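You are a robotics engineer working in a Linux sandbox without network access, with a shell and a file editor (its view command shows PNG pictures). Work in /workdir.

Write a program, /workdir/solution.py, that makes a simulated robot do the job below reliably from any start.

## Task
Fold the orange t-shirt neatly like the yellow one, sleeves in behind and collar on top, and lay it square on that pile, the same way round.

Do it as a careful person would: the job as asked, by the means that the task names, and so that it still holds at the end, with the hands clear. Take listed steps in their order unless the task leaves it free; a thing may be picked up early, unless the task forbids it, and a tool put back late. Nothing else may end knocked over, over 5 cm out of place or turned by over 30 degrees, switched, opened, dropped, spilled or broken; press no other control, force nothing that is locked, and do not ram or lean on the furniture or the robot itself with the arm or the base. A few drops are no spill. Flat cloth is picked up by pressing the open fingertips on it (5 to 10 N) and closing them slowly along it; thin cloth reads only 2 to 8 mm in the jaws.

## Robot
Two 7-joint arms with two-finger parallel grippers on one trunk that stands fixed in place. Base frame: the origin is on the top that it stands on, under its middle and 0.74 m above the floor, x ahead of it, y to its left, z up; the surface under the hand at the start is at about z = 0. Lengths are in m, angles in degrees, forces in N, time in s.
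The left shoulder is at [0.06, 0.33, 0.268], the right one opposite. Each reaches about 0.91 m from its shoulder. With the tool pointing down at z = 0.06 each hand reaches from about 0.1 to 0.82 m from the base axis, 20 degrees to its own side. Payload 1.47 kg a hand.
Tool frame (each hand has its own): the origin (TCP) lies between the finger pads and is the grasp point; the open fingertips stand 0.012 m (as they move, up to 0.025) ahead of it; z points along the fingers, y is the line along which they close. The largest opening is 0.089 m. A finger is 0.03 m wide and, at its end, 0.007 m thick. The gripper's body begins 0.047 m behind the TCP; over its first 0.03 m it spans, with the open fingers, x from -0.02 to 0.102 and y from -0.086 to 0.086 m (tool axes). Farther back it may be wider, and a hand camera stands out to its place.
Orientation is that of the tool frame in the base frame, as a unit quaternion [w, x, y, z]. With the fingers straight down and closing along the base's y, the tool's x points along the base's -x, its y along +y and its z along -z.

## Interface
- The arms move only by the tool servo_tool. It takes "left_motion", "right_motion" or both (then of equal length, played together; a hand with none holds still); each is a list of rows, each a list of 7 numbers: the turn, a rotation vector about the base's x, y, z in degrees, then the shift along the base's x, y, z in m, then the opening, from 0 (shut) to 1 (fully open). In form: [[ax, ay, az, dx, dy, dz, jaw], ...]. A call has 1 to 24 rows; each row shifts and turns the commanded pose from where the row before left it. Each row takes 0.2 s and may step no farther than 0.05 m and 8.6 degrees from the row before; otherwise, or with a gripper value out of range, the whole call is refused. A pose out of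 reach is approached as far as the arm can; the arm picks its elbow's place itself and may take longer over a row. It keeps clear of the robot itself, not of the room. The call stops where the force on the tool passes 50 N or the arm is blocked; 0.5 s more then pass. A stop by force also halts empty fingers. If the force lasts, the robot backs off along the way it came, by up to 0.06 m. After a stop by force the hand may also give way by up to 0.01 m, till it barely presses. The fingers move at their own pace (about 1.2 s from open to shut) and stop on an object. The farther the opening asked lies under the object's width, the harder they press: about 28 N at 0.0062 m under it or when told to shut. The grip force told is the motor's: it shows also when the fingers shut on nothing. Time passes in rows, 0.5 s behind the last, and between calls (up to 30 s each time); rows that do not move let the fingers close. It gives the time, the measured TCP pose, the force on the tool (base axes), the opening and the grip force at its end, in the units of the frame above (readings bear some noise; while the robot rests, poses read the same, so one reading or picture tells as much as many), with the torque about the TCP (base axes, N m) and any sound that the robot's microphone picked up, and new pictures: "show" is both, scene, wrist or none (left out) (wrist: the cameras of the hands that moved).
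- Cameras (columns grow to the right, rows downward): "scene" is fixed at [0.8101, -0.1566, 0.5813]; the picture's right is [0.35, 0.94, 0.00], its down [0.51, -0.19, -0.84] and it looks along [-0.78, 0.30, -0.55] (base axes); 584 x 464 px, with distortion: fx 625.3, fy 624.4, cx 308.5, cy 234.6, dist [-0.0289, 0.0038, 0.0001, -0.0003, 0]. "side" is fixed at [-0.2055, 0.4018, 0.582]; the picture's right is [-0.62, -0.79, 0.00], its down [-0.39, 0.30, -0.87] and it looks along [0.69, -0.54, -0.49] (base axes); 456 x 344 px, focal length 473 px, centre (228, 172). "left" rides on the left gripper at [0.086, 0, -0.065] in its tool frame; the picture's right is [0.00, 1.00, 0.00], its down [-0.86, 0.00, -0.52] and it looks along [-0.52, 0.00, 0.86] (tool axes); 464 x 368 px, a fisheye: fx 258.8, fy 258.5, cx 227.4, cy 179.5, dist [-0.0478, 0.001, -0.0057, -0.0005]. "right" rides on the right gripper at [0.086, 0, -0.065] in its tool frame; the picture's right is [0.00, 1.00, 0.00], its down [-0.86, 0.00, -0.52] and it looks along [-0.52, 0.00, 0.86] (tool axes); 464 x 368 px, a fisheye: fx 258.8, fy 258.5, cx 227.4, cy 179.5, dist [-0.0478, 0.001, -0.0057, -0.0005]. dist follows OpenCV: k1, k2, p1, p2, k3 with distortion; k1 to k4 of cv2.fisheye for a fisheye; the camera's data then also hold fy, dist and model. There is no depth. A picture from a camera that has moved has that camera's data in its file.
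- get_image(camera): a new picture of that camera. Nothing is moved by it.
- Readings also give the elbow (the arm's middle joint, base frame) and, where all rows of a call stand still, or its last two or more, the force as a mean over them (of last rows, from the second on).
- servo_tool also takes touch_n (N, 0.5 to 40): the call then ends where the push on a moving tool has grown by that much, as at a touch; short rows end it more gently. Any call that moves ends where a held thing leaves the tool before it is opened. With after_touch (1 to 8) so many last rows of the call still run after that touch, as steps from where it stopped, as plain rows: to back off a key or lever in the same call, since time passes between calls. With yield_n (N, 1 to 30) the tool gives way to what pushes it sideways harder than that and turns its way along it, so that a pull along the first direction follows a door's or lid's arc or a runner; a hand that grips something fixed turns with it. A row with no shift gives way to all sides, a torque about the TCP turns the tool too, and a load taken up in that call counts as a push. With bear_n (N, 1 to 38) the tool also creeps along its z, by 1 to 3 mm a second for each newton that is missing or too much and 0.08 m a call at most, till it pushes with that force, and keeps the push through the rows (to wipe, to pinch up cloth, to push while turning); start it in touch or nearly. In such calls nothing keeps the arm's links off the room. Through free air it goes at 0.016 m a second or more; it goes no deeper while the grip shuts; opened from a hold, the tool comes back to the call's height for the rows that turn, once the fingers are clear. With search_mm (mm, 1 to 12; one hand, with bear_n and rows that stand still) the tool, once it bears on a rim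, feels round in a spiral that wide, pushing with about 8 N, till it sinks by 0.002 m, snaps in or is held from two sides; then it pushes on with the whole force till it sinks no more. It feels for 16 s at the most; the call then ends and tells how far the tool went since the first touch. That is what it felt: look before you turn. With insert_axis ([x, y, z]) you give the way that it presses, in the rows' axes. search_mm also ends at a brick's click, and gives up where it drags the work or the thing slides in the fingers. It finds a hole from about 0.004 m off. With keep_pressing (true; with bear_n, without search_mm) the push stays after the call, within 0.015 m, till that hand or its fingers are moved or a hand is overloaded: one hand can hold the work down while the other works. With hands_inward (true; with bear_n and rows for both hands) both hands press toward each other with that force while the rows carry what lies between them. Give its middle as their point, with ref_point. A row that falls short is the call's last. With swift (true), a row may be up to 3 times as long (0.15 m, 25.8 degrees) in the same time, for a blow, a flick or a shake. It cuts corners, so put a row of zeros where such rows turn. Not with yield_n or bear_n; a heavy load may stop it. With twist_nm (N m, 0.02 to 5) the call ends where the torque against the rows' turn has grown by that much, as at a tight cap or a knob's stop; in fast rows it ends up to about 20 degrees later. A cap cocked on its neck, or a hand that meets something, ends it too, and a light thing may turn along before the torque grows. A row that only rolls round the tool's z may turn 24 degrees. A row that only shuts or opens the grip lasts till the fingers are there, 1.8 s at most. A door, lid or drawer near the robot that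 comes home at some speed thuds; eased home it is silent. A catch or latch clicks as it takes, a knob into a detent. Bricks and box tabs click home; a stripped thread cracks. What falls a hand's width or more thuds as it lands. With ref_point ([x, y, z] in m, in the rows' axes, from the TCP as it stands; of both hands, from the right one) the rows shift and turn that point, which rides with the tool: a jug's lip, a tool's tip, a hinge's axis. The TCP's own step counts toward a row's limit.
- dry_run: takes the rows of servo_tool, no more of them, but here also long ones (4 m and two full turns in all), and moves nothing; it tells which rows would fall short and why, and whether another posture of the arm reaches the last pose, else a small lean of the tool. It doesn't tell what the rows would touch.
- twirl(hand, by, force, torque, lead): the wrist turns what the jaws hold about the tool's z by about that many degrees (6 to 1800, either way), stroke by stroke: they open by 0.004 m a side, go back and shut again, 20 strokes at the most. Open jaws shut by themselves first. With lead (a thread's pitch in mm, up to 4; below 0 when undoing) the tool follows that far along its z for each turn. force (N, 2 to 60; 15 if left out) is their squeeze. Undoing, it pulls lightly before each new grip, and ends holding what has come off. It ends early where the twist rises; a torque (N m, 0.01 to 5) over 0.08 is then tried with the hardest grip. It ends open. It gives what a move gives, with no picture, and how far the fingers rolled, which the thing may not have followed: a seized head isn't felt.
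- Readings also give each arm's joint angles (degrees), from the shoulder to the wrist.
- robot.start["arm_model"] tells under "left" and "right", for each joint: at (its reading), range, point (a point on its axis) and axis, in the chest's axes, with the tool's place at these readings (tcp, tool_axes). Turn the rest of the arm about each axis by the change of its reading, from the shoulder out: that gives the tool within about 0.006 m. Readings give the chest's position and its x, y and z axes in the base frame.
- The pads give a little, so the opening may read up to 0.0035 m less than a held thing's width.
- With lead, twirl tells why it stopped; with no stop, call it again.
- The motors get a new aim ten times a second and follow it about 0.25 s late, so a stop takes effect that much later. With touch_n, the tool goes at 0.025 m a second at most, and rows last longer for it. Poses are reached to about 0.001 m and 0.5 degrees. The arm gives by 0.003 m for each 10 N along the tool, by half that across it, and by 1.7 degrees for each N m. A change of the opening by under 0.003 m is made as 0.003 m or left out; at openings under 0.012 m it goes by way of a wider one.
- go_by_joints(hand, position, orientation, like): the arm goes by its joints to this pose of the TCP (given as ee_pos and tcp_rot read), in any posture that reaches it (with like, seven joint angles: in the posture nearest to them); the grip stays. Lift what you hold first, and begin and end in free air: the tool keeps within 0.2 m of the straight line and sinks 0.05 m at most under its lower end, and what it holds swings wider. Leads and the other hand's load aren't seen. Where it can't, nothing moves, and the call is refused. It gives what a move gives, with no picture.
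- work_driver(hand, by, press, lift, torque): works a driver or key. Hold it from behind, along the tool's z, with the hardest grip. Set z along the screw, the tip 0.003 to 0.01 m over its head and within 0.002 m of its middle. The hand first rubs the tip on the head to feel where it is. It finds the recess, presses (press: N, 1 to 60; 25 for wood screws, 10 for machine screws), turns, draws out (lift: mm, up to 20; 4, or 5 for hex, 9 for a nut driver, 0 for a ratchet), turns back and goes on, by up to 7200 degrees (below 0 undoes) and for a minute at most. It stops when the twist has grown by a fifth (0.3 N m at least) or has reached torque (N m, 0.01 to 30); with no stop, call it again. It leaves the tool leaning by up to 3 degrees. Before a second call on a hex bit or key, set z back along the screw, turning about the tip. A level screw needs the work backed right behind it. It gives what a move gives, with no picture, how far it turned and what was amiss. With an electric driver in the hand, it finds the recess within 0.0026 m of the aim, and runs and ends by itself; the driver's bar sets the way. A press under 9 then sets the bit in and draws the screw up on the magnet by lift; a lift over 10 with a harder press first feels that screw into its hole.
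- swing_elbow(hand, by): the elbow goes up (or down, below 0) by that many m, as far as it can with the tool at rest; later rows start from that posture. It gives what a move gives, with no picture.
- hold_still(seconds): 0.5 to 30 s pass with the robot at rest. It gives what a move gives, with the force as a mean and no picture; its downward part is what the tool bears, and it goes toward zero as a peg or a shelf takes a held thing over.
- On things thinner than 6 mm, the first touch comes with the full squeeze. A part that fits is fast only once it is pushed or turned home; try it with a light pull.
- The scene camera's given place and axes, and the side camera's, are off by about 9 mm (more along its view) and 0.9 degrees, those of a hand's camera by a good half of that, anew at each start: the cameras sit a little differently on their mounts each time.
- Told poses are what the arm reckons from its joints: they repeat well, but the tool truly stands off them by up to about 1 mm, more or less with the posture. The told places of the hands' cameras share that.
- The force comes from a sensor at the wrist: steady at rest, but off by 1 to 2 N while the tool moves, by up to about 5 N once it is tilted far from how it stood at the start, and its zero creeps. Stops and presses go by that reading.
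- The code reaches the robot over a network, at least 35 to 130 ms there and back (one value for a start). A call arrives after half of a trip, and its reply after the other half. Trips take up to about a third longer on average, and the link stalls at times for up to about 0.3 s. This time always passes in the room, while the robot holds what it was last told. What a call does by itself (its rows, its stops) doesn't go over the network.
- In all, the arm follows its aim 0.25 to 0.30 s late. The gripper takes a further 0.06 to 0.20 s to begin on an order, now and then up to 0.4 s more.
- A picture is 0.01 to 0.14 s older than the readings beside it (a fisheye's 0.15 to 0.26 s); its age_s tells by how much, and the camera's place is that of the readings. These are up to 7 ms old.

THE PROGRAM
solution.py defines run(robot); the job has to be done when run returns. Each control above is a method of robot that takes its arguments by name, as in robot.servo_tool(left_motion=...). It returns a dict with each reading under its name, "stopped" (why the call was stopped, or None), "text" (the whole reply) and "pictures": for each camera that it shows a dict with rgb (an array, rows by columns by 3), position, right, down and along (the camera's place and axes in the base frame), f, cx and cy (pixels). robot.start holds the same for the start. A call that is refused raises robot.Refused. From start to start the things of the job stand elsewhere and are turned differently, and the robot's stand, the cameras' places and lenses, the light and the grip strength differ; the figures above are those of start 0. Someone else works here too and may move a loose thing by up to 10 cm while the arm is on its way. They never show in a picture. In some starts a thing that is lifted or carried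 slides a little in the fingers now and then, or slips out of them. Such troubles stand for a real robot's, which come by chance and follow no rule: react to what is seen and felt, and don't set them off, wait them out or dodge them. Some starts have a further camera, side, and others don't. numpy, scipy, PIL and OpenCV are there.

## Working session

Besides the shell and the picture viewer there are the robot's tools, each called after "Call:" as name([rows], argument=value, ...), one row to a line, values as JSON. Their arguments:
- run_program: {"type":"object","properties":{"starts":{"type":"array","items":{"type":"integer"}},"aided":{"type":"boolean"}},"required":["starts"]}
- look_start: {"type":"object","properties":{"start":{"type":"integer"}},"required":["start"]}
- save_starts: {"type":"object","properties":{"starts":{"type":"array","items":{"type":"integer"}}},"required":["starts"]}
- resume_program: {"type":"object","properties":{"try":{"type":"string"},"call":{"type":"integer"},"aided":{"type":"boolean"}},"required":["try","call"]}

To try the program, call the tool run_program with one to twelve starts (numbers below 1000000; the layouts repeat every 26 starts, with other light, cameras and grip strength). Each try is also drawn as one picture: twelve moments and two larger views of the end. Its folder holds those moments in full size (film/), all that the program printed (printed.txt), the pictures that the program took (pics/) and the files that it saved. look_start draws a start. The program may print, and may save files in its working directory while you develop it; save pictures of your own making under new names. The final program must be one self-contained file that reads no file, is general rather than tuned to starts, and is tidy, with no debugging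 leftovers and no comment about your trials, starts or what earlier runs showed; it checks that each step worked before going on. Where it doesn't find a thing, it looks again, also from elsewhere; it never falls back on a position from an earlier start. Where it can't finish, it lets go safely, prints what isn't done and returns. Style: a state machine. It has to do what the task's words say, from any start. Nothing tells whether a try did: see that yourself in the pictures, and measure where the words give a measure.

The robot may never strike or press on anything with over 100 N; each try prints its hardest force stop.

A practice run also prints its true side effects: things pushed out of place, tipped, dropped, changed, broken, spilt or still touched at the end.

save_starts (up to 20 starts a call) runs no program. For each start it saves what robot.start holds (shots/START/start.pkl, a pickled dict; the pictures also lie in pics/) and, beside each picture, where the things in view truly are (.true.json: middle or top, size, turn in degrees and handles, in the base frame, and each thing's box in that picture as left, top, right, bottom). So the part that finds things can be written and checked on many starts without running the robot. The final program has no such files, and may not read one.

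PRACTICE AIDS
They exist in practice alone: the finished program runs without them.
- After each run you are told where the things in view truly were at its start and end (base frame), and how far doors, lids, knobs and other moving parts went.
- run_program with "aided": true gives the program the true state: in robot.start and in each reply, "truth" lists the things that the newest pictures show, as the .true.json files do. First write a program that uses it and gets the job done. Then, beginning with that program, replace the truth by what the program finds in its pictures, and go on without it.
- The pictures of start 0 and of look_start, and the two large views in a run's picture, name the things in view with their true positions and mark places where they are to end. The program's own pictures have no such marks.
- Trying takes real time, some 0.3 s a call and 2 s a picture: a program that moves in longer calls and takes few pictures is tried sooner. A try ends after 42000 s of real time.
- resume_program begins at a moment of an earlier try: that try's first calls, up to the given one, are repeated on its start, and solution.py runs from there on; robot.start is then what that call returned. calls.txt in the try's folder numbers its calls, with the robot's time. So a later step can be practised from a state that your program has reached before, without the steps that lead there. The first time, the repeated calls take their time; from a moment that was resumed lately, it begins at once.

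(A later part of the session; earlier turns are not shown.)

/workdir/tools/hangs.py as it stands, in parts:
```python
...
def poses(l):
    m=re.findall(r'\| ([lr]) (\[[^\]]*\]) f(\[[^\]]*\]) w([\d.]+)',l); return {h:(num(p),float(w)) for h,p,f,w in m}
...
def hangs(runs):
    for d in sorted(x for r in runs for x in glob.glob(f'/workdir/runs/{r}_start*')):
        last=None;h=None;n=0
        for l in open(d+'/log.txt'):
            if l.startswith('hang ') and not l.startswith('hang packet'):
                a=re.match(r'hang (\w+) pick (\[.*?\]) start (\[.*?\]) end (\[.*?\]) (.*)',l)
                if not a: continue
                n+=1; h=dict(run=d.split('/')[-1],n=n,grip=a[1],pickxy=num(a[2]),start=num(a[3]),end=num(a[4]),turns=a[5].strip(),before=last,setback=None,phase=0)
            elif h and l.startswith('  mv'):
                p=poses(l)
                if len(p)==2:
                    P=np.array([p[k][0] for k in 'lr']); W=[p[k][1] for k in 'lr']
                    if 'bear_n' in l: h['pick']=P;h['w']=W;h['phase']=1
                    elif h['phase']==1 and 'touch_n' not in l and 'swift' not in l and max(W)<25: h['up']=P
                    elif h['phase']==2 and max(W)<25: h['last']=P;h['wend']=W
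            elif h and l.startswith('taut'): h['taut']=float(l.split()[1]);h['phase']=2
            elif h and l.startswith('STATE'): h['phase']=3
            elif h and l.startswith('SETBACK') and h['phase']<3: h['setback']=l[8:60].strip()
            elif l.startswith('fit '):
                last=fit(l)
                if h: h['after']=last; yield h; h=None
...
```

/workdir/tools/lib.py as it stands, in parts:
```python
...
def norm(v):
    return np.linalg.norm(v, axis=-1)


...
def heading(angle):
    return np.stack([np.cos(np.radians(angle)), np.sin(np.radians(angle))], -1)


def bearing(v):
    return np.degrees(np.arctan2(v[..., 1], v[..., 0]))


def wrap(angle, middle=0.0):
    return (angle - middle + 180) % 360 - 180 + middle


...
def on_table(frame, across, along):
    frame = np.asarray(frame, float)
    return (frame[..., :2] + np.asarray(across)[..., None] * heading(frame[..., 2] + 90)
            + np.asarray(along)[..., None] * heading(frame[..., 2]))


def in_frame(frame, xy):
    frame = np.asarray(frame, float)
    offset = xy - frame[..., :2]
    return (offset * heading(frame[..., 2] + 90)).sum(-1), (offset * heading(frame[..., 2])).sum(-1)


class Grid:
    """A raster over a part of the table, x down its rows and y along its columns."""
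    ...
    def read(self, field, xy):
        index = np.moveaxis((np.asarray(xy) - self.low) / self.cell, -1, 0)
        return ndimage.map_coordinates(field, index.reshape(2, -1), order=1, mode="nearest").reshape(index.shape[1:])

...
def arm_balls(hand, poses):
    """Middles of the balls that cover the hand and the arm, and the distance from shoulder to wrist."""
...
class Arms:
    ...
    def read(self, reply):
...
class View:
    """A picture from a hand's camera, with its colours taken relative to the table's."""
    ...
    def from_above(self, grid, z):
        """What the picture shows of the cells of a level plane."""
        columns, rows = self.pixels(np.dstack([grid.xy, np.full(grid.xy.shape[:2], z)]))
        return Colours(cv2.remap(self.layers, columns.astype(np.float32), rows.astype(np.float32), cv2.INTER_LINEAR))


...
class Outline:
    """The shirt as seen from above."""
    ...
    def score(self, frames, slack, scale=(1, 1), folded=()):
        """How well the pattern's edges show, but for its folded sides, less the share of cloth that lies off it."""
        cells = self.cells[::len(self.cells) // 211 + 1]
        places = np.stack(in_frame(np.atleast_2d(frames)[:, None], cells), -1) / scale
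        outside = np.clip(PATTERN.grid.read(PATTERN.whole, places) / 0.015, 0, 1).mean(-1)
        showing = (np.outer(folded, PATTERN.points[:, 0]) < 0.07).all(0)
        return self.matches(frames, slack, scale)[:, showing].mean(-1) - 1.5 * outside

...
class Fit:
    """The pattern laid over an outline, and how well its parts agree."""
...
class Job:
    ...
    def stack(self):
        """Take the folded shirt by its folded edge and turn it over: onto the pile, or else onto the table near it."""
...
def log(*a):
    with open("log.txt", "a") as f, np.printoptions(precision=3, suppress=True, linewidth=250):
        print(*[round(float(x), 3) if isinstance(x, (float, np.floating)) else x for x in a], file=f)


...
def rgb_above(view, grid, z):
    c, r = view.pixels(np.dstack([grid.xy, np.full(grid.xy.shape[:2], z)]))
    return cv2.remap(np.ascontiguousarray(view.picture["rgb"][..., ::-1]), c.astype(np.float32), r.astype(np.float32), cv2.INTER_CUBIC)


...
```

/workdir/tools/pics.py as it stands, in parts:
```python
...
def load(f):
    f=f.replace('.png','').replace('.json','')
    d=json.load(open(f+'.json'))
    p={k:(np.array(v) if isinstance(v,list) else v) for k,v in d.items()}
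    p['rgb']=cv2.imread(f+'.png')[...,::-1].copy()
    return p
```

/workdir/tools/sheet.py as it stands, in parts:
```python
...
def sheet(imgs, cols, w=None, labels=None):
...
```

```bash
cd /workdir && for s in 209 230 229; do echo == $s; grep -n -B3 -A1 "mv t=[0-9]* stopped in row [0-9]* (.*blocked\|passed its limit" runs/029_start$s/log.txt | grep -v "SETBACK\|choose" | sed 's/stopped in row/SIR/; s/; the commanded pose[^|]*|/ |/; s/the force on the tool changed by as much as was asked/touch/' | cut -c1-330 | head -24; done; cat runs/029_start209/printed.txt runs/029_start230/printed.txt | head -20
```

```text
== 209
214-  mv t=462  swift | l [754, 100, 82, 2, 11, 0] f[0, 0, 1] w36.5 e[34, 31, 37] j[-3, 63, 44, 59, -48, 62, -139] | r [487, 54, 82, 200, 31, 11] f[0, 0, 0] w36.0 e[22, -28, 51] j[9, 26, 33, 122, -84, 22, 92]
215-  mv t=465  touch_n | l [753, 100, 32, 3, 11, 0] f[0, 0, 1] w36.0 e[35, 30, 34] j[-2, 68, 42, 58, -49, 59, -138] | r [488, 54, 33, 200, 31, 11] f[-1, 0, 1] w36.0 e[25, -26, 49] j[13, 33, 29, 119, -96, 23, 103]
216-  mv t=476  bear_n | l [756, 100, 29, 3, 11, 1] f[-1, 1, 8] w3.5 e[35, 30, 34] j[-1, 68, 41, 57, -49, 59, -138] | r [490, 58, 32, 200, 31, 12] f[-2, 0, 7] w4.5 e[25, -26, 49] j[13, 34, 29, 118, -96, 23, 103]
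217:  mv t=480 SIR 22 (right hand): the arm was blocked (forearm on something outside) | l [630, 508, 495, 36, 32, -12] f[-1, 0, 0] w3.2 e[12, 47, 53] j[-86, 28, 86, 74, -13, 72, -152] SHORT 44 | r [379, 403, 471, 188, -5, 94] f[2, -1, 0] w2.0 e[30, -19, 38] j[19, 68, 88, 79, -3, -6, 20] SHORT 48
219:  mv t=481 SIR 2 (right hand): the arm was blocked (forearm on something outside) | l [629, 508, 467, 36, 32, -12] f[0, 0, -2] w3.2 e[11, 47, 53] j[-91, 28, 88, 81, -12, 67, -153] SHORT 331 | r [372, 403, 461, 189, -5, 94] f[2, -1, 0] w2.0 e[30, -19, 37] j[19, 68, 88, 81, -4, -7, 19] SHORT 328
220-  mv t=483  | l [630, 508, 470, 36, 32, -12] f[0, 0, 0] w35.2 e[11, 47, 53] j[-90, 28, 88, 81, -12, 67, -152] | r [373, 403, 460, 189, -5, 94] f[1, -2, 0] w35.2 e[30, -19, 37] j[19, 69, 88, 81, -4, -7, 19]
--
295-  mv t=681  joints | l [306, 502, 401, 55, 0, 0] f[0, 0, 1] w88.7 e[-4, 27, 54] j[-31, -32, -3, 118, -1, 94, -158]
296-hang edge pick [ 0.793  0.054  0.601 -0.016] start [ 0.727  0.148  0.46  45.     0.14 ] end [ 0.43   0.445  0.04  45.     0.14 ] (0, 1)
297-  mv t=687  swift | l [792, 54, 81, -6, 25, -2] f[0, 0, 0] w36.0 e[34, 28, 36] j[3, 64, 37, 59, -54, 46, -139] | r [601, -16, 83, 207, 23, 12] f[0, 0, 1] w35.5 e[24, -28, 50] j[10, 30, 19, 114, -36, 14, 30]
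298:  mv t=690 SIR 3 (right hand): the arm was blocked | l [793, 54, 34, -11, 27, -5] f[0, 0, 1] w36.0 e[35, 29, 34] j[2, 68, 36, 61, -57, 38, -141] | r [601, -16, 33, 215, 13, 10] f[1, 0, 1] w35.5 e[28, -29, 46] j[5, 40, 26, 106, -31, 24, 15]
299-  mv t=697  bear_n | l [800, 54, 31, -10, 27, -5] f[-1, 2, 8] w1.5 e[35, 29, 33] j[2, 70, 35, 58, -57, 38, -142] | r [603, -13, 28, 215, 13, 10] f[-1, 0, 8] w2.0 e[28, -29, 46] j[6, 41, 25, 105, -32, 24, 15]
== 230
171-  mv t=416 SIR 10 (left hand): touch | l [639, 532, 491, 38, 33, -22] f[-2, 0, 0] w1.9 e[14, 50, 50] j[-80, 38, 84, 66, -12, 76, -151] SHORT 13 | r [392, 415, 471, 188, 3, 93] f[3, 1, 0] w3.3 e[29, -17, 38] j[24, 65, 80, 74, -14, -8, 31] SHORT 13
172-  mv t=416  | l [637, 532, 492, 38, 33, -22] f[-2, -1, 0] w1.9 e[14, 50, 50] j[-81, 37, 85, 67, -12, 76, -151] | r [394, 417, 471, 188, 3, 94] f[3, 1, 0] w3.3 e[28, -17, 38] j[24, 65, 80, 73, -14, -8, 31]
173-taut 0.134
174:  mv t=421 SIR 17 (right hand): the arm was blocked | l [753, 126, 40, 15, 8, -26] f[-2, 0, 0] w1.9 e[34, 39, 34] j[-21, 70, 53, 70, -32, 46, -143] | r [497, 44, 46, 194, 7, 4] f[1, 0, 0] w3.3 e[26, -27, 48] j[10, 35, 33, 109, -34, 37, 50]
--
260-  mv t=627  touch_n | l [461, 225, 32, 225, 0, -1] f[0, 0, 5] w35.5 e[17, 33, 54] j[-10, 13, 23, 140, -9, 29, 66] | r [270, 35, 30, 225, 1, 1] f[0, 0, 0] w35.2 e[17, -26, 54] j[16, 17, 42, 139, -24, 29, 33]
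261-  mv t=633  bear_n | l [463, 225, 31, 225, 0, -1] f[0, 0, 8] w4.4 e[18, 33, 54] j[-10, 13, 23, 140, -8, 28, 65] | r [271, 36, 27, 225, 1, 1] f[0, -2, 7] w3.3 e[17, -26, 54] j[17, 18, 41, 139, -25, 29, 34]
262-  mv t=640  | l [610, 532, 498, 197, 32, -7] f[0, 0, 0] w4.1 e[14, 36, 55] j[-16, 6, -12, 76, 23, 73, -13] | r [358, 421, 469, 183, -6, 100] f[1, 1, 0] w3.3 e[29, -17, 37] j[25, 72, 100, 70, 54, -7, -41]
263:  mv t=640 SIR 2 (right hand): the arm was blocked | l [612, 537, 498, 197, 32, -6] f[0, 1, -1] w4.1 e[14, 36, 55] j[-17, 7, -12, 76, 22, 73, -14] SHORT 16 | r [352, 427, 474, 184, -6, 103] f[1, 0, 0] w3.3 e[29, -16, 35] j[27, 76, 104, 69, 52, -7, -44] SHORT 27
265:  mv t=641 SIR 2 (right hand): the arm was blocked (forearm on something outside) | l [610, 538, 494, 197, 32, -6] f[-2, 1, 3] w4.1 e[13, 36, 56] j[-16, 5, -12, 79, 22, 71, -14] SHORT 358 | r [350, 426, 464, 185, -7, 102] f[1, 1, 0] w3.3 e[29, -16, 35] j[26, 77, 105, 70, 51, -8, -46] SHORT 330
266-  mv t=644  | l [612, 537, 485, 197, 32, -6] f[0, 1, 0] w35.2 e[13, 36, 56] j[-16, 5, -12, 79, 22, 70, -14] | r [351, 426, 464, 185, -7, 103] f[1, 1, 0] w35.2 e[29, -16, 35] j[26, 77, 105, 70, 51, -8, -46]
== 229
304-  mv t=674  swift | l [306, 502, 400, 215, 0, 0] f[0, 0, 0] w88.8 e[2, 21, 54] j[-65, -35, 19, 118, 11, 96, -13] | r [306, -502, 399, 145, 0, 0] f[0, 0, 0] w88.8 e[-3, -27, 54] j[-34, -32, -1, 118, 0, 94, 1]
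305-  mv t=676  joints | r [306, -502, 400, 243, 0, 0] f[0, 0, 1] w88.8 e[-3, -26, 54] j[-36, -32, 1, 118, 1, 94, -99]
306-hang edge pick [ 0.17   0.055  0.32  -0.157] start [  0.117   0.044   0.46  105.      0.14 ] end [  0.523   0.153   0.04  105.      0.14 ] (0, 1)
307:  mv t=681 SIR 19 (right hand): the force on the tool passed its limit at 139 N (the readings are from after the stop) | l [169, 54, 91, 127, 2, -2] f[-1, 0, 0] w35.9 e[-22, 26, 35] j[-4, -76, 75, 158, 72, 80, -36] SHORT 10 | r [322, -156, 95, 312, 13, -16] f[0, 0, 0] w35.2 e[-4, -27, 54] j[-10, -26, 59, 159, 3, 38, -89] SHO
308-  mv t=684 SIR 2 (right hand): touch | l [171, 55, 73, 126, 2, -3] f[0, 0, -1] w35.9 e[-6, 33, 54] j[23, -28, 54, 164, 38, 35, -12] SHORT 42 | r [321, -158, 77, 312, 14, -16] f[1, 0, 0] w35.2 e[-3, -26, 55] j[-13, -24, 62, 161, 0, 33, -85] SHORT 44
--
335-  mv t=775  | l [56, 189, 500, 105, 0, 24] f[-1, 0, 1] w3.7 e[-14, 34, 49] j[11, -50, 32, 97, 5, 140, -42] | r [124, -52, 499, 285, -1, 3] f[0, 0, 0] w2.2 e[-7, -36, 54] j[25, -35, 26, 97, 18, 112, -51]
336-  mv t=778  touch_n | l [50, 211, 500, 105, 0, 24] f[0, -2, 1] w3.7 e[-14, 35, 49] j[13, -52, 29, 99, 3, 142, -43] | r [129, -73, 499, 285, -1, 3] f[-1, 3, 0] w2.2 e[-8, -37, 53] j[24, -38, 23, 99, 18, 114, -54]
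337-taut 0.151
338:  mv t=781 SIR 12 (right hand): the force on the tool passed its limit at 88 N (the readings are from after the stop) | l [303, 276, 205, 105, -1, -7] f[0, -1, -1] w3.7 e[-11, 36, 51] j[10, -46, -4, 159, 5, 68, -69] SHORT 233 | r [383, 6, 235, 286, 6, -12] f[0, 0, 0] w2.2 e[11, -28, 56] j[14, 4, 38, 112, -15, 72, -48] SHORT 
340:  mv t=782 SIR 3 (right hand): the force on the tool passed its limit at 62 N (the readings are from after the stop) | l [302, 277, 179, 105, -1, -7] f[0, 0, -1] w3.7 e[-11, 36, 51] j[10, -45, -4, 162, 5, 63, -70] SHORT 79 | r [387, 15, 233, 286, 9, -10] f[-1, -1, 3] w2.2 e[11, -28, 56] j[15, 3, 38, 114, -17, 67, -45] SHORT 
341-  mv t=783  | l [303, 276, 181, 105, -1, -7] f[0, 0, 0] w35.5 e[-11, 36, 51] j[10, -45, -4, 162, 5, 63, -69] | r [388, 15, 232, 286, 10, -10] f[0, 0, 0] w35.2 e[11, -28, 56] j[15, 3, 38, 114, -17, 67, -46]
--
483-part
484-  mv t=1098  | r [84, 174, 120, 222, -26, 17] f[0, 1, 1] w31.1 e[10, -23, 55] j[59, 11, 21, 129, 45, 37, 1]
485-  mv t=1100  | l [213, 473, 220, 265, -15, -20] f[0, 0, -1] w31.4 e[-3, 28, 55] j[-33, -30, -11, 144, -1, 90, 43]
486:  mv t=1102 SIR 8 (left hand): the arm was blocked (arm near the other arm) | l [316, 183, 494, 150, 11, -5] f[0, 0, -1] w88.8 e[-8, 34, 53] j[8, -38, 11, 107, 9, 97, -10] | r [84, 174, 120, 222, -26, 17] f[0, 1, 0] w88.8 e[10, -23, 55] j[59, 11, 21, 129, 45, 37, 1] SHORT 567
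487-part
Not done: it stands out over the pile; its size is not the pile's; a part of it sticks out; it is not square
Not done: the shirt is not folded and not on the pile
```

```bash
cd /workdir && cat > /tmp/elb.py <<'E'
import sys,re,glob; sys.path.insert(0,'/workdir/tools')
from lib import *
num=lambda s:np.array(re.findall(r'-?\d+\.?\d*',s),float)
R=[]
for f in glob.glob('/workdir/runs/02[4569]_start*/log.txt'):
    for l in open(f):
        if l.startswith('  mv') and 'joints' not in l:
            for h,p,e,j in re.findall(r'\| ([lr]) (\[[^\]]*\]) f\[[^\]]*\] w[\d.]+ e(\[[^\]]*\]) j(\[[^\]]*\])',l):
                R.append([h=='r',*(num(p)*[.001,.001,.001,1,1,1]),*(num(e)/100),*num(j)])
R=np.array(R); np.save('/tmp/elb.npy',R); print(len(R))
for h in (0,1):
    S=R[R[:,0]==h]; b,span=arm_balls(h,S[:,1:7]); m=b[:,-2]; d=S[:,7:10]-m; tilt=norm(S[:,5:7])
    front=S[:,7]>.15
    for lo,hi in ((0,15),(15,30),(30,45),(45,60),(60,75),(75,90),(90,130)):
        k=(tilt>=lo)&(tilt<hi)&front
        if k.any(): print(h,lo,hi,k.sum(),'stray',np.percentile(norm(d[k]),(50,90,99,100)).round(2),'drop',np.percentile(-d[k,2],(50,90,99,100)).round(2),'z',np.percentile(S[k,9],(0,1,10,50)).round(2),'span',span[k].mean().round(2))
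E
python /tmp/elb.py; python - <<'E'
import pickle
s=pickle.load(open('/workdir/shots/1/start.pkl','rb'))
for j in s['arm_model']['right']['joints'] if 'joints' in s['arm_model']['right'] else [s['arm_model']['right']]: print(j)
E
```

```text
18873
0 0 15 1067 stray [0.04 0.1  0.16 0.44] drop [0.   0.03 0.06 0.32] z [0.24 0.32 0.41 0.51] span 0.46
0 15 30 593 stray [0.05 0.11 0.22 0.38] drop [0.01 0.03 0.1  0.27] z [0.24 0.33 0.4  0.51] span 0.5
0 30 45 175 stray [0.04 0.1  0.17 0.22] drop [0.01 0.03 0.08 0.13] z [0.26 0.28 0.32 0.5 ] span 0.59
0 45 60 54 stray [0.03 0.05 0.07 0.08] drop [0.01 0.02 0.02 0.02] z [0.27 0.27 0.3  0.5 ] span 0.6
0 60 75 32 stray [0.03 0.08 0.09 0.09] drop [0.   0.02 0.03 0.03] z [0.45 0.45 0.46 0.48] span 0.6
0 75 90 35 stray [0.02 0.04 0.06 0.06] drop [0.   0.01 0.02 0.02] z [0.43 0.43 0.43 0.47] span 0.6
1 0 15 1262 stray [0.05 0.09 0.15 0.39] drop [0.01 0.02 0.05 0.23] z [0.29 0.32 0.37 0.5 ] span 0.48
1 15 30 808 stray [0.05 0.11 0.26 0.29] drop [0.01 0.02 0.12 0.15] z [0.29 0.32 0.35 0.44] span 0.53
1 30 45 378 stray [0.05 0.09 0.17 0.33] drop [0.01 0.02 0.05 0.14] z [0.27 0.3  0.32 0.46] span 0.52
1 45 60 82 stray [0.04 0.08 0.2  0.23] drop [0.   0.02 0.08 0.09] z [0.27 0.28 0.32 0.51] span 0.58
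1 60 75 42 stray [0.05 0.08 0.09 0.1 ] drop [0.01 0.02 0.03 0.03] z [0.47 0.47 0.48 0.49] span 0.59
1 75 90 1 stray [0.1 0.1 0.1 0.1] drop [0.03 0.03 0.03 0.03] z [0.46 0.46 0.46 0.46] span 0.59
1 90 130 25 stray [0.19 0.21 0.23 0.23] drop [0.12 0.18 0.2  0.2 ] z [0.25 0.25 0.27 0.37] span 0.59
{'at': [35.82, -9.83, 3.92, 114.58, 0.7, 75.26, -140.45], 'range': [[-175.0, 175.0], [-116.0, 118.0], [-175.0, 175.0], [-3.0, 181.0], [-175.0, 175.0], [-95.0, 178.0], [-175.0, 175.0]], 'point': [[0.06, -0.33, 0.0], [0.06, -0.33, 0.0], [0.0195, -0.3593, 0.2887], [0.0592, -0.3261, 0.2977], [0.3294, -0.1021, 0.2853], [0.3294, -0.1021, 0.2853], [0.3879, -0.0538, 0.1882]], 'axis': [[0.0, 0.0, 1.0], [-0.5853, 0.8108, 0.0], [-0.1384, -0.0999, 0.9853], [-0.6386, 0.7695, -0.0117], [0.746, 0.6152, -0.255], [-0.6362, 0.7715, 0.0002], [-0.0006, -0.0002, -1.0]], 'slides': [False, False, False, False, False, False, False], 'tcp': [0.3878, -0.0539, 0.0384], 'tool_axes': [[-1.0, 0.0007, 0.0006], [0.0007, 1.0, -0.0002], [-0.0006, -0.0002, -1.0]]}
```

```bash
cd /workdir && cat tools/zoom.py tools/sheet.py; cat > /tmp/short.py <<'E'
import sys,glob,pickle; sys.path.insert(0,'/workdir/tools')
from lib import *
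from sheet import sheet
ims=[];L=[]
for f in sorted(glob.glob('/workdir/runs/02[69]_start*/s*_look.pkl')):
    d=pickle.load(open(f,'rb')); fr,sc=d['fit']
    v=View(d['picture']); v.axes=d['axes']; g=Grid(d['low'],d['low']+.8399,.002); m=np.unpackbits(d['mask'])[:np.prod(d['size'])].reshape(d['size'])>0
    if g.xy.shape[:2]!=m.shape: g.xy=g.low+np.stack(np.indices(m.shape),-1)*.002
    o=Outline(g,m,v.from_above(g,d['z'])); s=o.score(fr,.012,sc)[0]
    if s<.78: continue
    F=Fit(o,fr,sc,s)
    if F.cover<.95 or not eval(sys.argv[1]): continue
    class G: xy=on_table(fr,*np.meshgrid(np.arange(.23,-.23,-.0015),np.arange(.46,-.03,-.0015)))
    ims.append(rgb_above(v,G,.005)); L.append('%s %.2f L%.3f s%.0f'%(f.split('start')[1][:3],s,sc[1],min(F.sleeves)*1e4))
print(len(ims)); cv2.imwrite('/workdir/view/a.png',sheet(ims[:20],5,306,L[:20]))
E
python /tmp/short.py "sc[1]<=.995"
```

```text
"""zoom.py RUN pattern size half starts: high-res top views from the stashed pictures"""
import sys,glob,pickle; sys.path.insert(0,'/workdir/tools')
from lib import *
from sheet import sheet
def get(f):
    d=pickle.load(open(f,'rb')); v=View(d['picture']); v.axes=d['axes']
    m=np.unpackbits(d['mask'])[:d['size'][0]*d['size'][1]].reshape(d['size'])>0
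    g=Grid(d['low'],d['low']+(np.array(d['size'])-.5)*.002,.002); return d,v,g,m
if __name__=='__main__':
    run,pat,w,h=sys.argv[1],sys.argv[2],int(sys.argv[3]),float(sys.argv[4]); ims=[];L=[]
    for dd in sorted(glob.glob(f'/workdir/runs/{run}_start*'),key=lambda d:int(d.split('start')[1])):
        s=dd.split('start')[1]
        if len(sys.argv)>5 and s not in sys.argv[5:]: continue
        for p in pat.split('|'):
          for f in sorted(glob.glob(dd+f'/s*_{p}.pkl'),key=lambda f:int(f.split('/s')[-1].split('_')[0]))[-3:]:
            d,v,g,m=get(f); c=g.xy[m].mean(0); fr=d['pile']['frame'] if p=='result' else d['frame'] if 'frame' in d else d['fit'][0]
            if p=='result': c=on_table(d['pile']['frame'],0,d['pile']['length']/2)
            a=np.linspace(h,-h,w); xy=on_table([*c,fr[2]],*np.meshgrid(a,a))
            cc,r=v.pixels(np.dstack([xy,np.full((w,w),d['z'])])); im=cv2.remap(np.ascontiguousarray(d['picture']['rgb'][...,::-1]),cc.astype(np.float32),r.astype(np.float32),cv2.INTER_CUBIC)
            im=np.clip(im*(200/np.percentile(im[...,2],90)),0,255).astype(np.uint8)
            if p=='result':
                k=w/2/h; cv2.rectangle(im,(int(w/2-.0945*k),int(w/2-.1145*k)),(int(w/2+.0945*k),int(w/2+.1145*k)),(255,0,0),1)
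            ims.append(im); L.append(s+' '+p)
    cv2.imwrite('/workdir/view/a.png',sheet(ims,1560//w,w,L))
import sys, cv2, numpy as np
def sheet(imgs, cols, w=None, labels=None):
    if w is None: w=imgs[0].shape[1]
    out=[]
    h=max(int(round(i.shape[0]*w/i.shape[1])) for i in imgs)
    for k,i in enumerate(imgs):
        if i.ndim==2: i=cv2.cvtColor(i,cv2.COLOR_GRAY2BGR)
        r=cv2.resize(i,(w,int(round(i.shape[0]*w/i.shape[1]))),interpolation=cv2.INTER_AREA)
        c=np.zeros((h,w,3),np.uint8); c[:r.shape[0]]=r
        if labels: 
            cv2.putText(c,str(labels[k]),(3,14),0,0.5,(0,0,0),3); cv2.putText(c,str(labels[k]),(3,14),0,0.5,(255,255,255),1)
        out.append(c)
    while len(out)%cols: out.append(np.zeros_like(out[0]))
    return np.vstack([np.hstack(out[i:i+cols]) for i in range(0,len(out),cols)])
if __name__=='__main__':
    out,cols,w=sys.argv[1],int(sys.argv[2]),int(sys.argv[3])
    fs=sys.argv[4:]
    cv2.imwrite(out,sheet([cv2.imread(f) for f in fs],cols,w,[f.replace('/pics/','/').replace('.png','')[-22:] for f in fs]))
20
```

View /workdir/view/a.png

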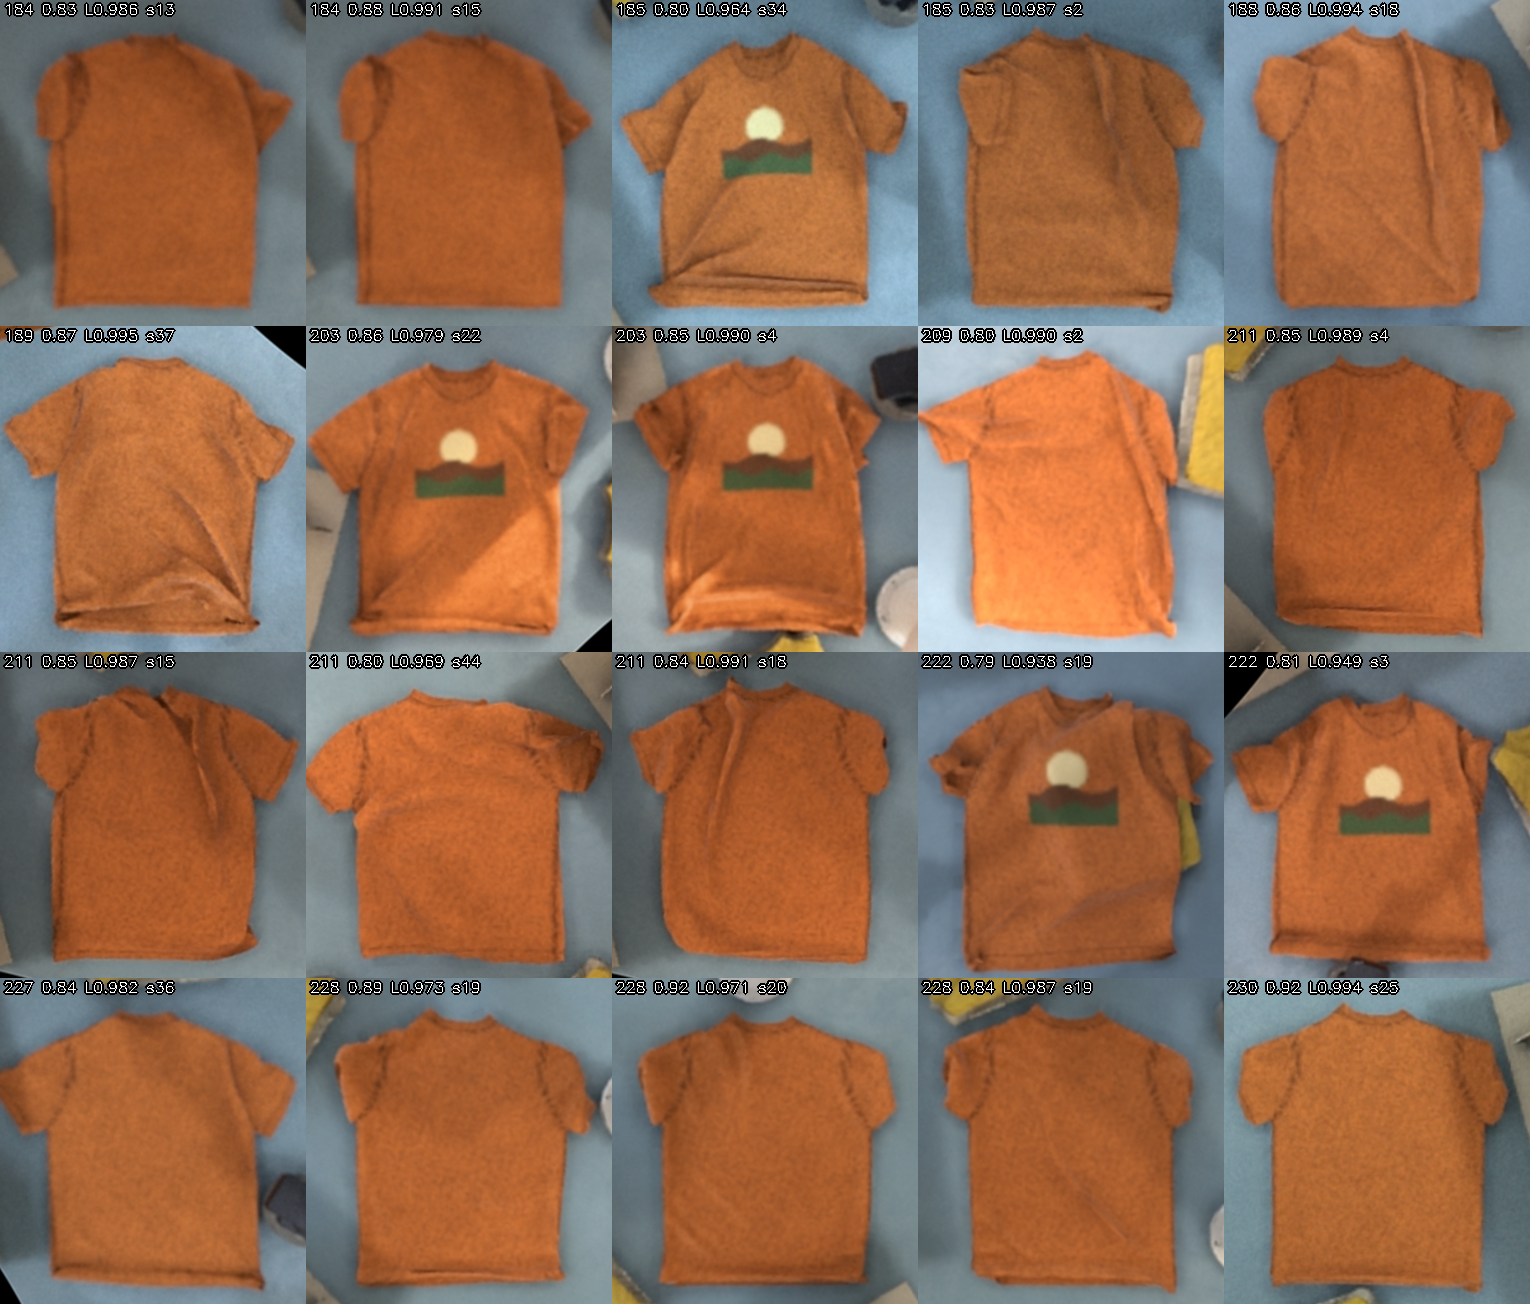

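```bash
cd /workdir && python - <<'E'
import sys; sys.path.insert(0,'/workdir/tools')
from hangs import *
np.set_printoptions(suppress=True,linewidth=200,precision=1)
E=[]
for h in hangs(['025','026','029']):
    a=h['after']
    if h['grip']=='hem' and not h['setback'] and a['score']>.8 and 'last' in h:
        way=bearing(h['end'][:2]-h['start'][:2]); e=in_frame([*h['end'][:2],way+180],a['frame'][:2])
        P=h['last']; m=in_frame([*h['end'][:2],way+180],P[:,:2].mean(0)/1000)
        E.append([1000*e[0],1000*e[1],wrap(a['frame'][2]-way-180),1000*(e[1]+.42*a['scale'][1]),1000*m[1],(P[:,4:]@heading(way+180)).mean()])
E=np.array(E); print(len(E)); print('across along ang collar handalong lean'); print(np.percentile(E,(5,25,50,75,95),axis=0)); print(np.corrcoef(E.T)[1].round(2).tolist())
E
grep -h "^result\|^verdict\|^packet\|^strip" runs/029_start{210,211,212,219,223,225,227,228,209}/log.txt | cut -c1-215 | sed 's/extents.*//' 
```

```text
84
across along ang collar handalong lean
[[-18.5 -34.6  -2.1 389.8  -2.5 -12.5]
 [ -6.9 -23.3  -0.6 401.1  -0.6  -6.5]
 [ -0.2 -18.5   1.  406.    1.   -1.1]
 [  6.8 -15.1   2.1 414.9   2.8   1.8]
 [ 22.5 -10.3   4.6 423.9   5.    7.7]]
[-0.0, 1.0, -0.15, 0.52, -0.04, 0.02]
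strip [  0.39    0.274 255.905] 0.161 0.417 1.006 [0.02  0.004 0.01  0.01 ] 
packet [  0.335   0.064 256.405] 0.165 0.201 0.988 [0.011 0.002 0.002 0.004]
result [-0.004 -0.01 ] -3.5 0.167 0.205 1.007 [0.019 0.002 0.006 0.004] beyond [-0.017 -0.015  0.014  0.005] motif 0.001 0.027 astray 0.0
verdict it lies short of the pile's edge; a part of it sticks out [0.98 1.26 0.48 1.08 0.7  0.   0.34 0.  ]
strip [  0.435   0.284 241.63 ] 0.17 0.423 1.0 [0.008 0.012 0.004 0.004] 
packet [  0.334   0.101 242.63 ] 0.182 0.204 0.992 [0.006 0.002 0.002 0.002]
result [-0.012  0.002] 1.5 0.195 0.223 0.99 [0.009 0.006 0.003 0.005] beyond [ 0.009 -0.001  0.001  0.014] motif 0.004 0.029 astray 0.0
verdict it stands out over the pile [1.02 0.1  0.65 0.44 0.3  0.   0.36 0.  ]
strip [  0.413   0.201 241.75 ] 0.163 0.42 1.01 [0.013 0.002 0.007 0.009] 
packet [  0.31    0.012 241.25 ] 0.164 0.203 0.997 [0.003 0.003 0.003 0.004]
result [-0.014 -0.008] 7.5 0.174 0.208 1.008 [0.016 0.005 0.003 0.015] beyond [-0.006  0.004  0.015 -0.006] motif 0.006 0.035 astray 0.0
verdict it stands out over the pile; a part of it sticks out; it is not square [1.11 0.85 0.46 1.1  1.5  0.   0.44 0.  ]
strip [  0.457   0.273 239.081] 0.17 0.421 1.008 [0.01  0.011 0.003 0.007] 
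packet [  0.346   0.096 240.581] 0.178 0.205 1.006 [0.011 0.006 0.004 0.004]
result [-0.005 -0.004] 2.5 0.182 0.221 0.995 [0.012 0.007 0.002 0.009] beyond [-0.     0.004  0.008  0.001] motif 0.001 0.034 astray 0.0
verdict NEAT [0.57 0.23 0.36 0.67 0.5  0.   0.42 0.  ]
strip [  0.504   0.193 208.657] 0.153 0.415 0.975 [0.01  0.006 0.005 0.004] 
packet [  0.316   0.091 208.157] 0.155 0.201 0.981 [0.006 0.004 0.002 0.01 ]
result [-0.005  0.002] -1.0 0.154 0.213 0.99 [0.011 0.005 0.008 0.003] beyond [ 0.    -0.018  0.004 -0.008] motif -0.004 0.033 astray 0.0
verdict its size is not the pile's [0.26 0.86 1.22 0.54 0.2  0.   0.41 0.  ]
strip [  0.532   0.041 179.23 ] 0.154 0.416 0.999 [0.013 0.002 0.003 0.004] 
packet [  0.314   0.045 179.73 ] 0.157 0.208 0.996 [0.008 0.001 0.001 0.005]
result [-0.019 -0.011] 8.0 0.147 0.197 1.007 [0.011 0.008 0.003 0.008] beyond [-0.028 -0.014  0.017 -0.004] motif 0.02 0.033 astray 0.0
verdict it stands out over the pile; it lies short of the pile's edge; it is not square [1.2  1.39 0.87 0.57 1.6  0.   1.   0.  ]
strip [  0.116   0.009 332.759] 0.158 0.421 1.004 [0.013 0.002 0.005 0.004] 
packet [  0.306  -0.089 335.759] 0.169 0.211 0.994 [0.007 0.002 0.002 0.004]
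packet [  0.526  -0.365 104.182] 0.2 0.216 0.982 [0.012 0.004 0.004 0.019]
result [0.018 0.028] -15.0 0.204 0.2 0.913 [0.009 0.011 0.011 0.012] beyond [ 0.015 -0.008 -0.011  0.043] motif -0.016 0.014 astray 0.022
verdict it stands out over the pile; its size is not the pile's; it is not square [3.09 0.83 1.67 0.86 3.   0.   0.82 0.88]
strip [  0.21    0.241 317.271] 0.161 0.421 0.997 [0.009 0.004 0.004 0.003] 
packet [  0.356   0.104 316.771] 0.17 0.213 1.004 [0.01  0.005 0.002 0.002]
packet [ 0.498 -0.409 80.93 ] 0.186 0.221 0.996 [0.011 0.011 0.004 0.009]
result [0.007 0.004] 1.0 0.175 0.227 0.957 [0.005 0.004 0.01  0.003] beyond [ 0.007  0.005  0.005 -0.015] motif 0.003 0.022 astray 0.004
verdict NEAT [0.53 0.69 0.62 0.72 0.87 0.   0.28 0.14]
strip [  0.593   0.234 169.1  ] 0.177 0.418 0.987 [0.014 0.003 0.004 0.007] 
packet [  0.381   0.278 171.1  ] 0.18 0.204 0.984 [0.005 0.005 0.003 0.008]
result [-0.001  0.001] -2.0 0.188 0.204 1.002 [0.012 0.005 0.004 0.005] beyond [-0.012  0.001  0.003  0.008] motif -0.003 0.017 astray 0.0
verdict NEAT [0.59 0.67 0.42 0.56 0.4  0.   0.21 0.  ]
strip [  0.336   0.478 272.192] 0.164 0.416 1.004 [0.017 0.009 0.006 0.008] 
strip [  0.338   0.477 271.692] 0.164 0.416 1.004 [0.017 0.01  0.007 0.006] 
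strip [ 0.117  0.044 47.82 ] 0.175 0.416 1.001 [0.012 0.005 0.008 0.004] 
packet [ 0.258  0.201 48.32 ] 0.176 0.198 0.997 [0.009 0.003 0.004 0.004]
packet [ 0.278  0.066 86.664] 0.174 0.197 0.997 [0.01  0.003 0.003 0.002]
result [0.005 0.004] 1.5 0.186 0.212 0.995 [0.011 0.005 0.005 0.003] beyond [-0.     0.012  0.    -0.007] motif 0.011 0.036 astray 0.0
verdict NEAT [0.86 0.32 0.24 0.47 0.3  0.   0.55 0.  ]
strip [  0.406   0.401 258.907] 0.162 0.414 1.001 [0.01  0.002 0.006 0.004] 
packet [  0.363   0.2   256.907] 0.171 0.204 0.991 [0.004 0.004 0.002 0.003]
result [ 0.001 -0.008] 0.0 0.174 0.218 0.999 [0.012 0.003 0.002 0.005] beyond [-0.008 -0.007  0.009 -0.005] motif -0.01 0.031 astray 0.0
verdict NEAT [0.64 0.5  0.56 0.59 0.02 0.   0.5  0.  ]
strip [  0.122   0.239 302.876] 0.162 0.424 1.004 [0.01  0.003 0.004 0.012] 
packet [  0.231   0.058 303.376] 0.177 0.206 1.002 [0.006 0.002 0.002 0.003]
result [-0.012  0.003] 2.0 0.188 0.215 0.975 [0.011 0.01  0.002 0.006] beyond [ 0.004  0.002 -0.001  0.01 ] motif -0.011 0.025 astray 0.0
verdict NEAT [0.75 0.17 0.61 0.74 0.49 0.   0.56 0.  ]
strip [  0.52    0.245 208.663] 0.142 0.4 1.018 [0.013 0.008 0.019 0.011] 
strip [  0.469   0.317 227.946] 0.16 0.411 0.997 [0.013 0.003 0.007 0.01 ] 
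packet [  0.328   0.168 229.446] 0.159 0.203 1.001 [0.012 0.005 0.002 0.01 ]
result [-0.005  0.002] -0.5 0.16 0.224 1.002 [0.013 0.009 0.004 0.004] beyond [ 0.012 -0.012  0.    -0.006] motif -0.005 0.035 astray 0.0
verdict NEAT [0.86 0.75 0.87 0.64 0.1  0.   0.44 0.  ]
strip [  0.557   0.315 285.281] 0.161 0.416 0.988 [0.006 0.015 0.002 0.003] 
packet [  0.603   0.114 280.781] 0.173 0.203 1.011 [0.009 0.018 0.004 0.002]
packet [  0.423   0.214 329.281] 0.173 0.206 1.015 [0.013 0.015 0.008 0.002]
result [-0.007  0.006] 6.0 0.199 0.224 1.018 [0.019 0.019 0.015 0.005] beyond [0.014 0.033 0.001 0.013] motif -0.001 0.044 astray 0.0
verdict it stands out over the pile; its size is not the pile's; a part of it sticks out; it is not square [2.34 0.53 2.18 1.37 1.2  0.   0.55 0.  ]
```

```bash
cd /workdir && python tools/zoom.py 029 'packet|result' 220 0.16
```

```text
(no output)
```

View /workdir/view/a.png

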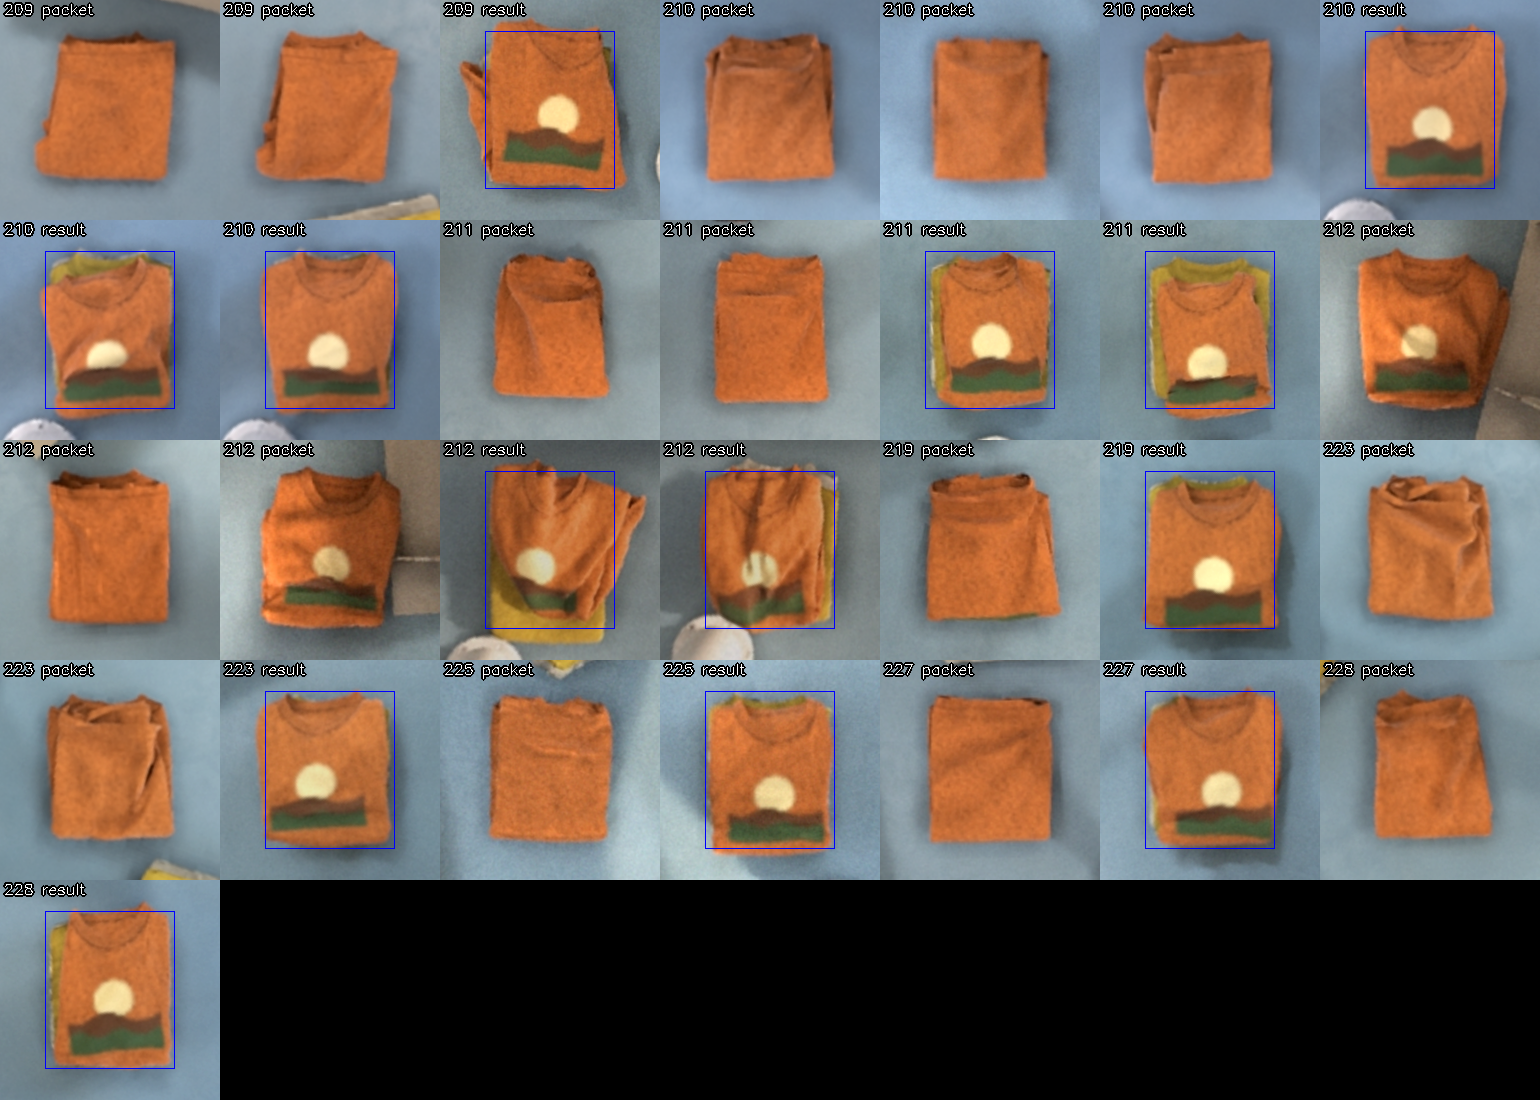

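```bash
cd /workdir && ls runs/029_start211 | grep -v "^[ks][0-9]" ; python - <<'E'
import sys; sys.path.insert(0,'/workdir/tools')
from hangs import *
np.set_printoptions(suppress=True,linewidth=200,precision=0)
for d in sorted(glob.glob('/workdir/runs/02[469]_start*')):
    L=open(d+'/log.txt').read().split('\n')
    for i,l in enumerate(L):
        if l.startswith('hang packet'):
            a=re.match(r'hang packet pick (\[.*?\]) start (\[.*?\]) end (\[.*?\]) (.*)',l); s,e=num(a[2]),num(a[3]); way=bearing(e[:2]-s[:2])
            mv=[];res=None
            for m in L[i+1:]:
                if m.startswith('STATE') and 'check' not in m: break
                if m.startswith('  mv'): mv.append(m)
                if m.startswith('result'): res=m;break
            held=[m for m in mv if len(poses(m))==2 and max(p[1] for p in poses(m).values())<22]
            if not res or len(held)<3: continue
            pk=[m for m in L[:i] if m.startswith('packet')][-1]
            def f(m):
                P=np.array([poses(m)[k][0] for k in 'lr']); F=np.array([num(x) for x in re.findall(r' f(\[.*?\])',m)])
                return P,F
            P,F=f(held[-1]); u=heading(way); v=heading(way+90); P0,_=f(held[0])
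            tw=lambda P:wrap(2*(P[:,3]-bearing(P[0,:2]-P[1,:2])))/2
            r=num(res.split('beyond')[0])
            print(d[-11:].replace('start',''),a[4],'pk%.0f'%(1000*num(pk)[3]),'w',[p[1] for p in poses(held[-1]).values()],'z',P[:,2]-1000*e[2]+32,'fz',F[:,2],'lean',P[:,4:]@u,'side',P[:,4:]@v,'tw',tw(P0),tw(P),'=> %4.0f %4.0f a%4.1f %3.0fx%3.0f'%(*(1000*r[:2]),r[2],*(1000*r[3:5])))
E
```

```text
calls.txt
film
film.png
log.txt
pics
printed.txt
solution.py
24_130 (0, 0) pk190 w [6.8, 7.5] z [40. 37.] fz [7. 6.] lean [12. -9.] side [ 17. -14.] tw [-1. -1.] [4. 4.] =>   -1   -2 a 5.0 193x202
24_133 (0, 0) pk175 w [4.3, 7.7] z [35. 37.] fz [2. 9.] lean [ 8. 14.] side [ 24. -13.] tw [-1. -1.] [-3. -3.] =>   -8   -2 a-2.0 178x235
24_138 (0, 0) pk174 w [7.1, 8.4] z [35. 37.] fz [2. 8.] lean [21. -9.] side [25. -9.] tw [-1. -1.] [6. 6.] =>   -6   -3 a-2.5 169x217
24_139 (0, 0) pk182 w [7.1, 8.0] z [37. 39.] fz [6. 7.] lean [-21.  -4.] side [ 11. -19.] tw [-2. -1.] [-3. -3.] =>    2    1 a-2.0 191x224
24_153 (1, 1) pk178 w [7.5, 7.2] z [40. 36.] fz [ 5. 12.] lean [-3. 25.] side [22.  4.] tw [1. 1.] [-5. -6.] =>   -9   -4 a 3.0 180x222
26_182 (0, 0) pk175 w [7.2, 8.0] z [38. 38.] fz [6. 8.] lean [ 13. -10.] side [ 18. -16.] tw [-0. -0.] [5. 5.] =>   -2   -9 a 1.5 173x221
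26_183 (0, 0) pk169 w [9.2, 7.1] z [38. 38.] fz [12.  7.] lean [-13.   8.] side [12. 20.] tw [-1.  3.] [2. 1.] =>  -21   -7 a 8.5 164x222
26_187 (1, 1) pk170 w [6.6, 7.4] z [37. 39.] fz [8. 9.] lean [20.  4.] side [ 16. -13.] tw [ 4. 10.] [-3.  5.] =>   -8   -5 a-1.0 180x213
26_188 (1, 1) pk180 w [8.0, 6.5] z [40. 37.] fz [ 7. 12.] lean [ 1. 21.] side [19. 14.] tw [6. 4.] [-13.  -4.] =>   -6    0 a-0.5 190x205
26_189 (1, 0) pk180 w [7.6, 7.2] z [37. 40.] fz [12.  8.] lean [-3. 24.] side [-2. 12.] tw [0. 4.] [4. 4.] =>    0   -9 a-0.5 187x228
26_192 (0, 0) pk166 w [7.3, 7.6] z [37. 35.] fz [9. 5.] lean [14.  5.] side [  6. -26.] tw [-0. 21.] [3. 4.] =>    5   -2 a-4.0 170x211
26_202 (1, 1) pk182 w [7.2, 7.5] z [38. 37.] fz [5. 9.] lean [-7.  3.] side [18. -4.] tw [2. 6.] [-14.  -3.] =>   -2   -0 a 1.0 178x225
29_209 (0, 0) pk173 w [7.5, 3.5] z [37. 37.] fz [8. 5.] lean [-7. 12.] side [18. 20.] tw [ 0. 15.] [1. 1.] =>   -7    6 a 6.0 199x224
29_210 (0, 0) pk165 w [7.2, 7.7] z [39. 39.] fz [ 8. 10.] lean [26. -5.] side [ 23. -14.] tw [-1. -2.] [7. 7.] =>   -4  -10 a-3.5 167x205
29_210 (0, 0) pk182 w [6.4, 6.7] z [37. 37.] fz [3. 7.] lean [25. -3.] side [ 20. -10.] tw [-1. -0.] [5. 6.] =>  -12    2 a 1.5 195x223
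29_210 (0, 0) pk164 w [7.7, 7.7] z [39. 37.] fz [6. 5.] lean [26. -3.] side [ 22. -14.] tw [-2. -2.] [8. 7.] =>  -14   -8 a 7.5 174x208
29_210 (0, 0) pk178 w [6.7, 6.7] z [38. 36.] fz [5. 5.] lean [26. -3.] side [ 21. -11.] tw [-0. -0.] [6. 6.] =>   -5   -4 a 2.5 182x221
29_211 (0, 0) pk155 w [7.2, 6.8] z [38. 36.] fz [4. 6.] lean [ 5. 15.] side [ 28. -15.] tw [-0. -0.] [-3. -2.] =>   -5    2 a-1.0 154x213
29_211 (0, 0) pk157 w [7.9, 7.2] z [38. 38.] fz [ 4. 10.] lean [ 4. 15.] side [ 27. -15.] tw [-1.  3.] [-4. -4.] =>  -19  -11 a 8.0 147x197
29_219 (1, 1) pk180 w [7.7, 8.4] z [39. 39.] fz [11. 13.] lean [ 3. -3.] side [16.  3.] tw [0. 0.] [-2.  2.] =>   -1    1 a-2.0 188x204
29_223 (1, 1) pk174 w [7.2, 7.6] z [39. 36.] fz [7. 8.] lean [-2. -2.] side [21.  1.] tw [3. 2.] [1. 0.] =>    5    4 a 1.5 186x212
29_225 (0, 0) pk171 w [8.1, 7.5] z [37. 36.] fz [7. 6.] lean [11. 17.] side [  4. -23.] tw [-2. -4.] [-1. -1.] =>    1   -8 a 0.0 174x218
29_227 (-1, 1) pk177 w [6.5, 7.5] z [38. 36.] fz [5. 4.] lean [  6. -14.] side [ 22. -13.] tw [-3. -8.] [7. 3.] =>  -12    3 a 2.0 188x215
29_228 (0, 0) pk159 w [7.9, 7.3] z [39. 39.] fz [8. 8.] lean [-8.  6.] side [ 11. -24.] tw [ 0. -1.] [-3. -3.] =>   -5    2 a-0.5 160x224
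```

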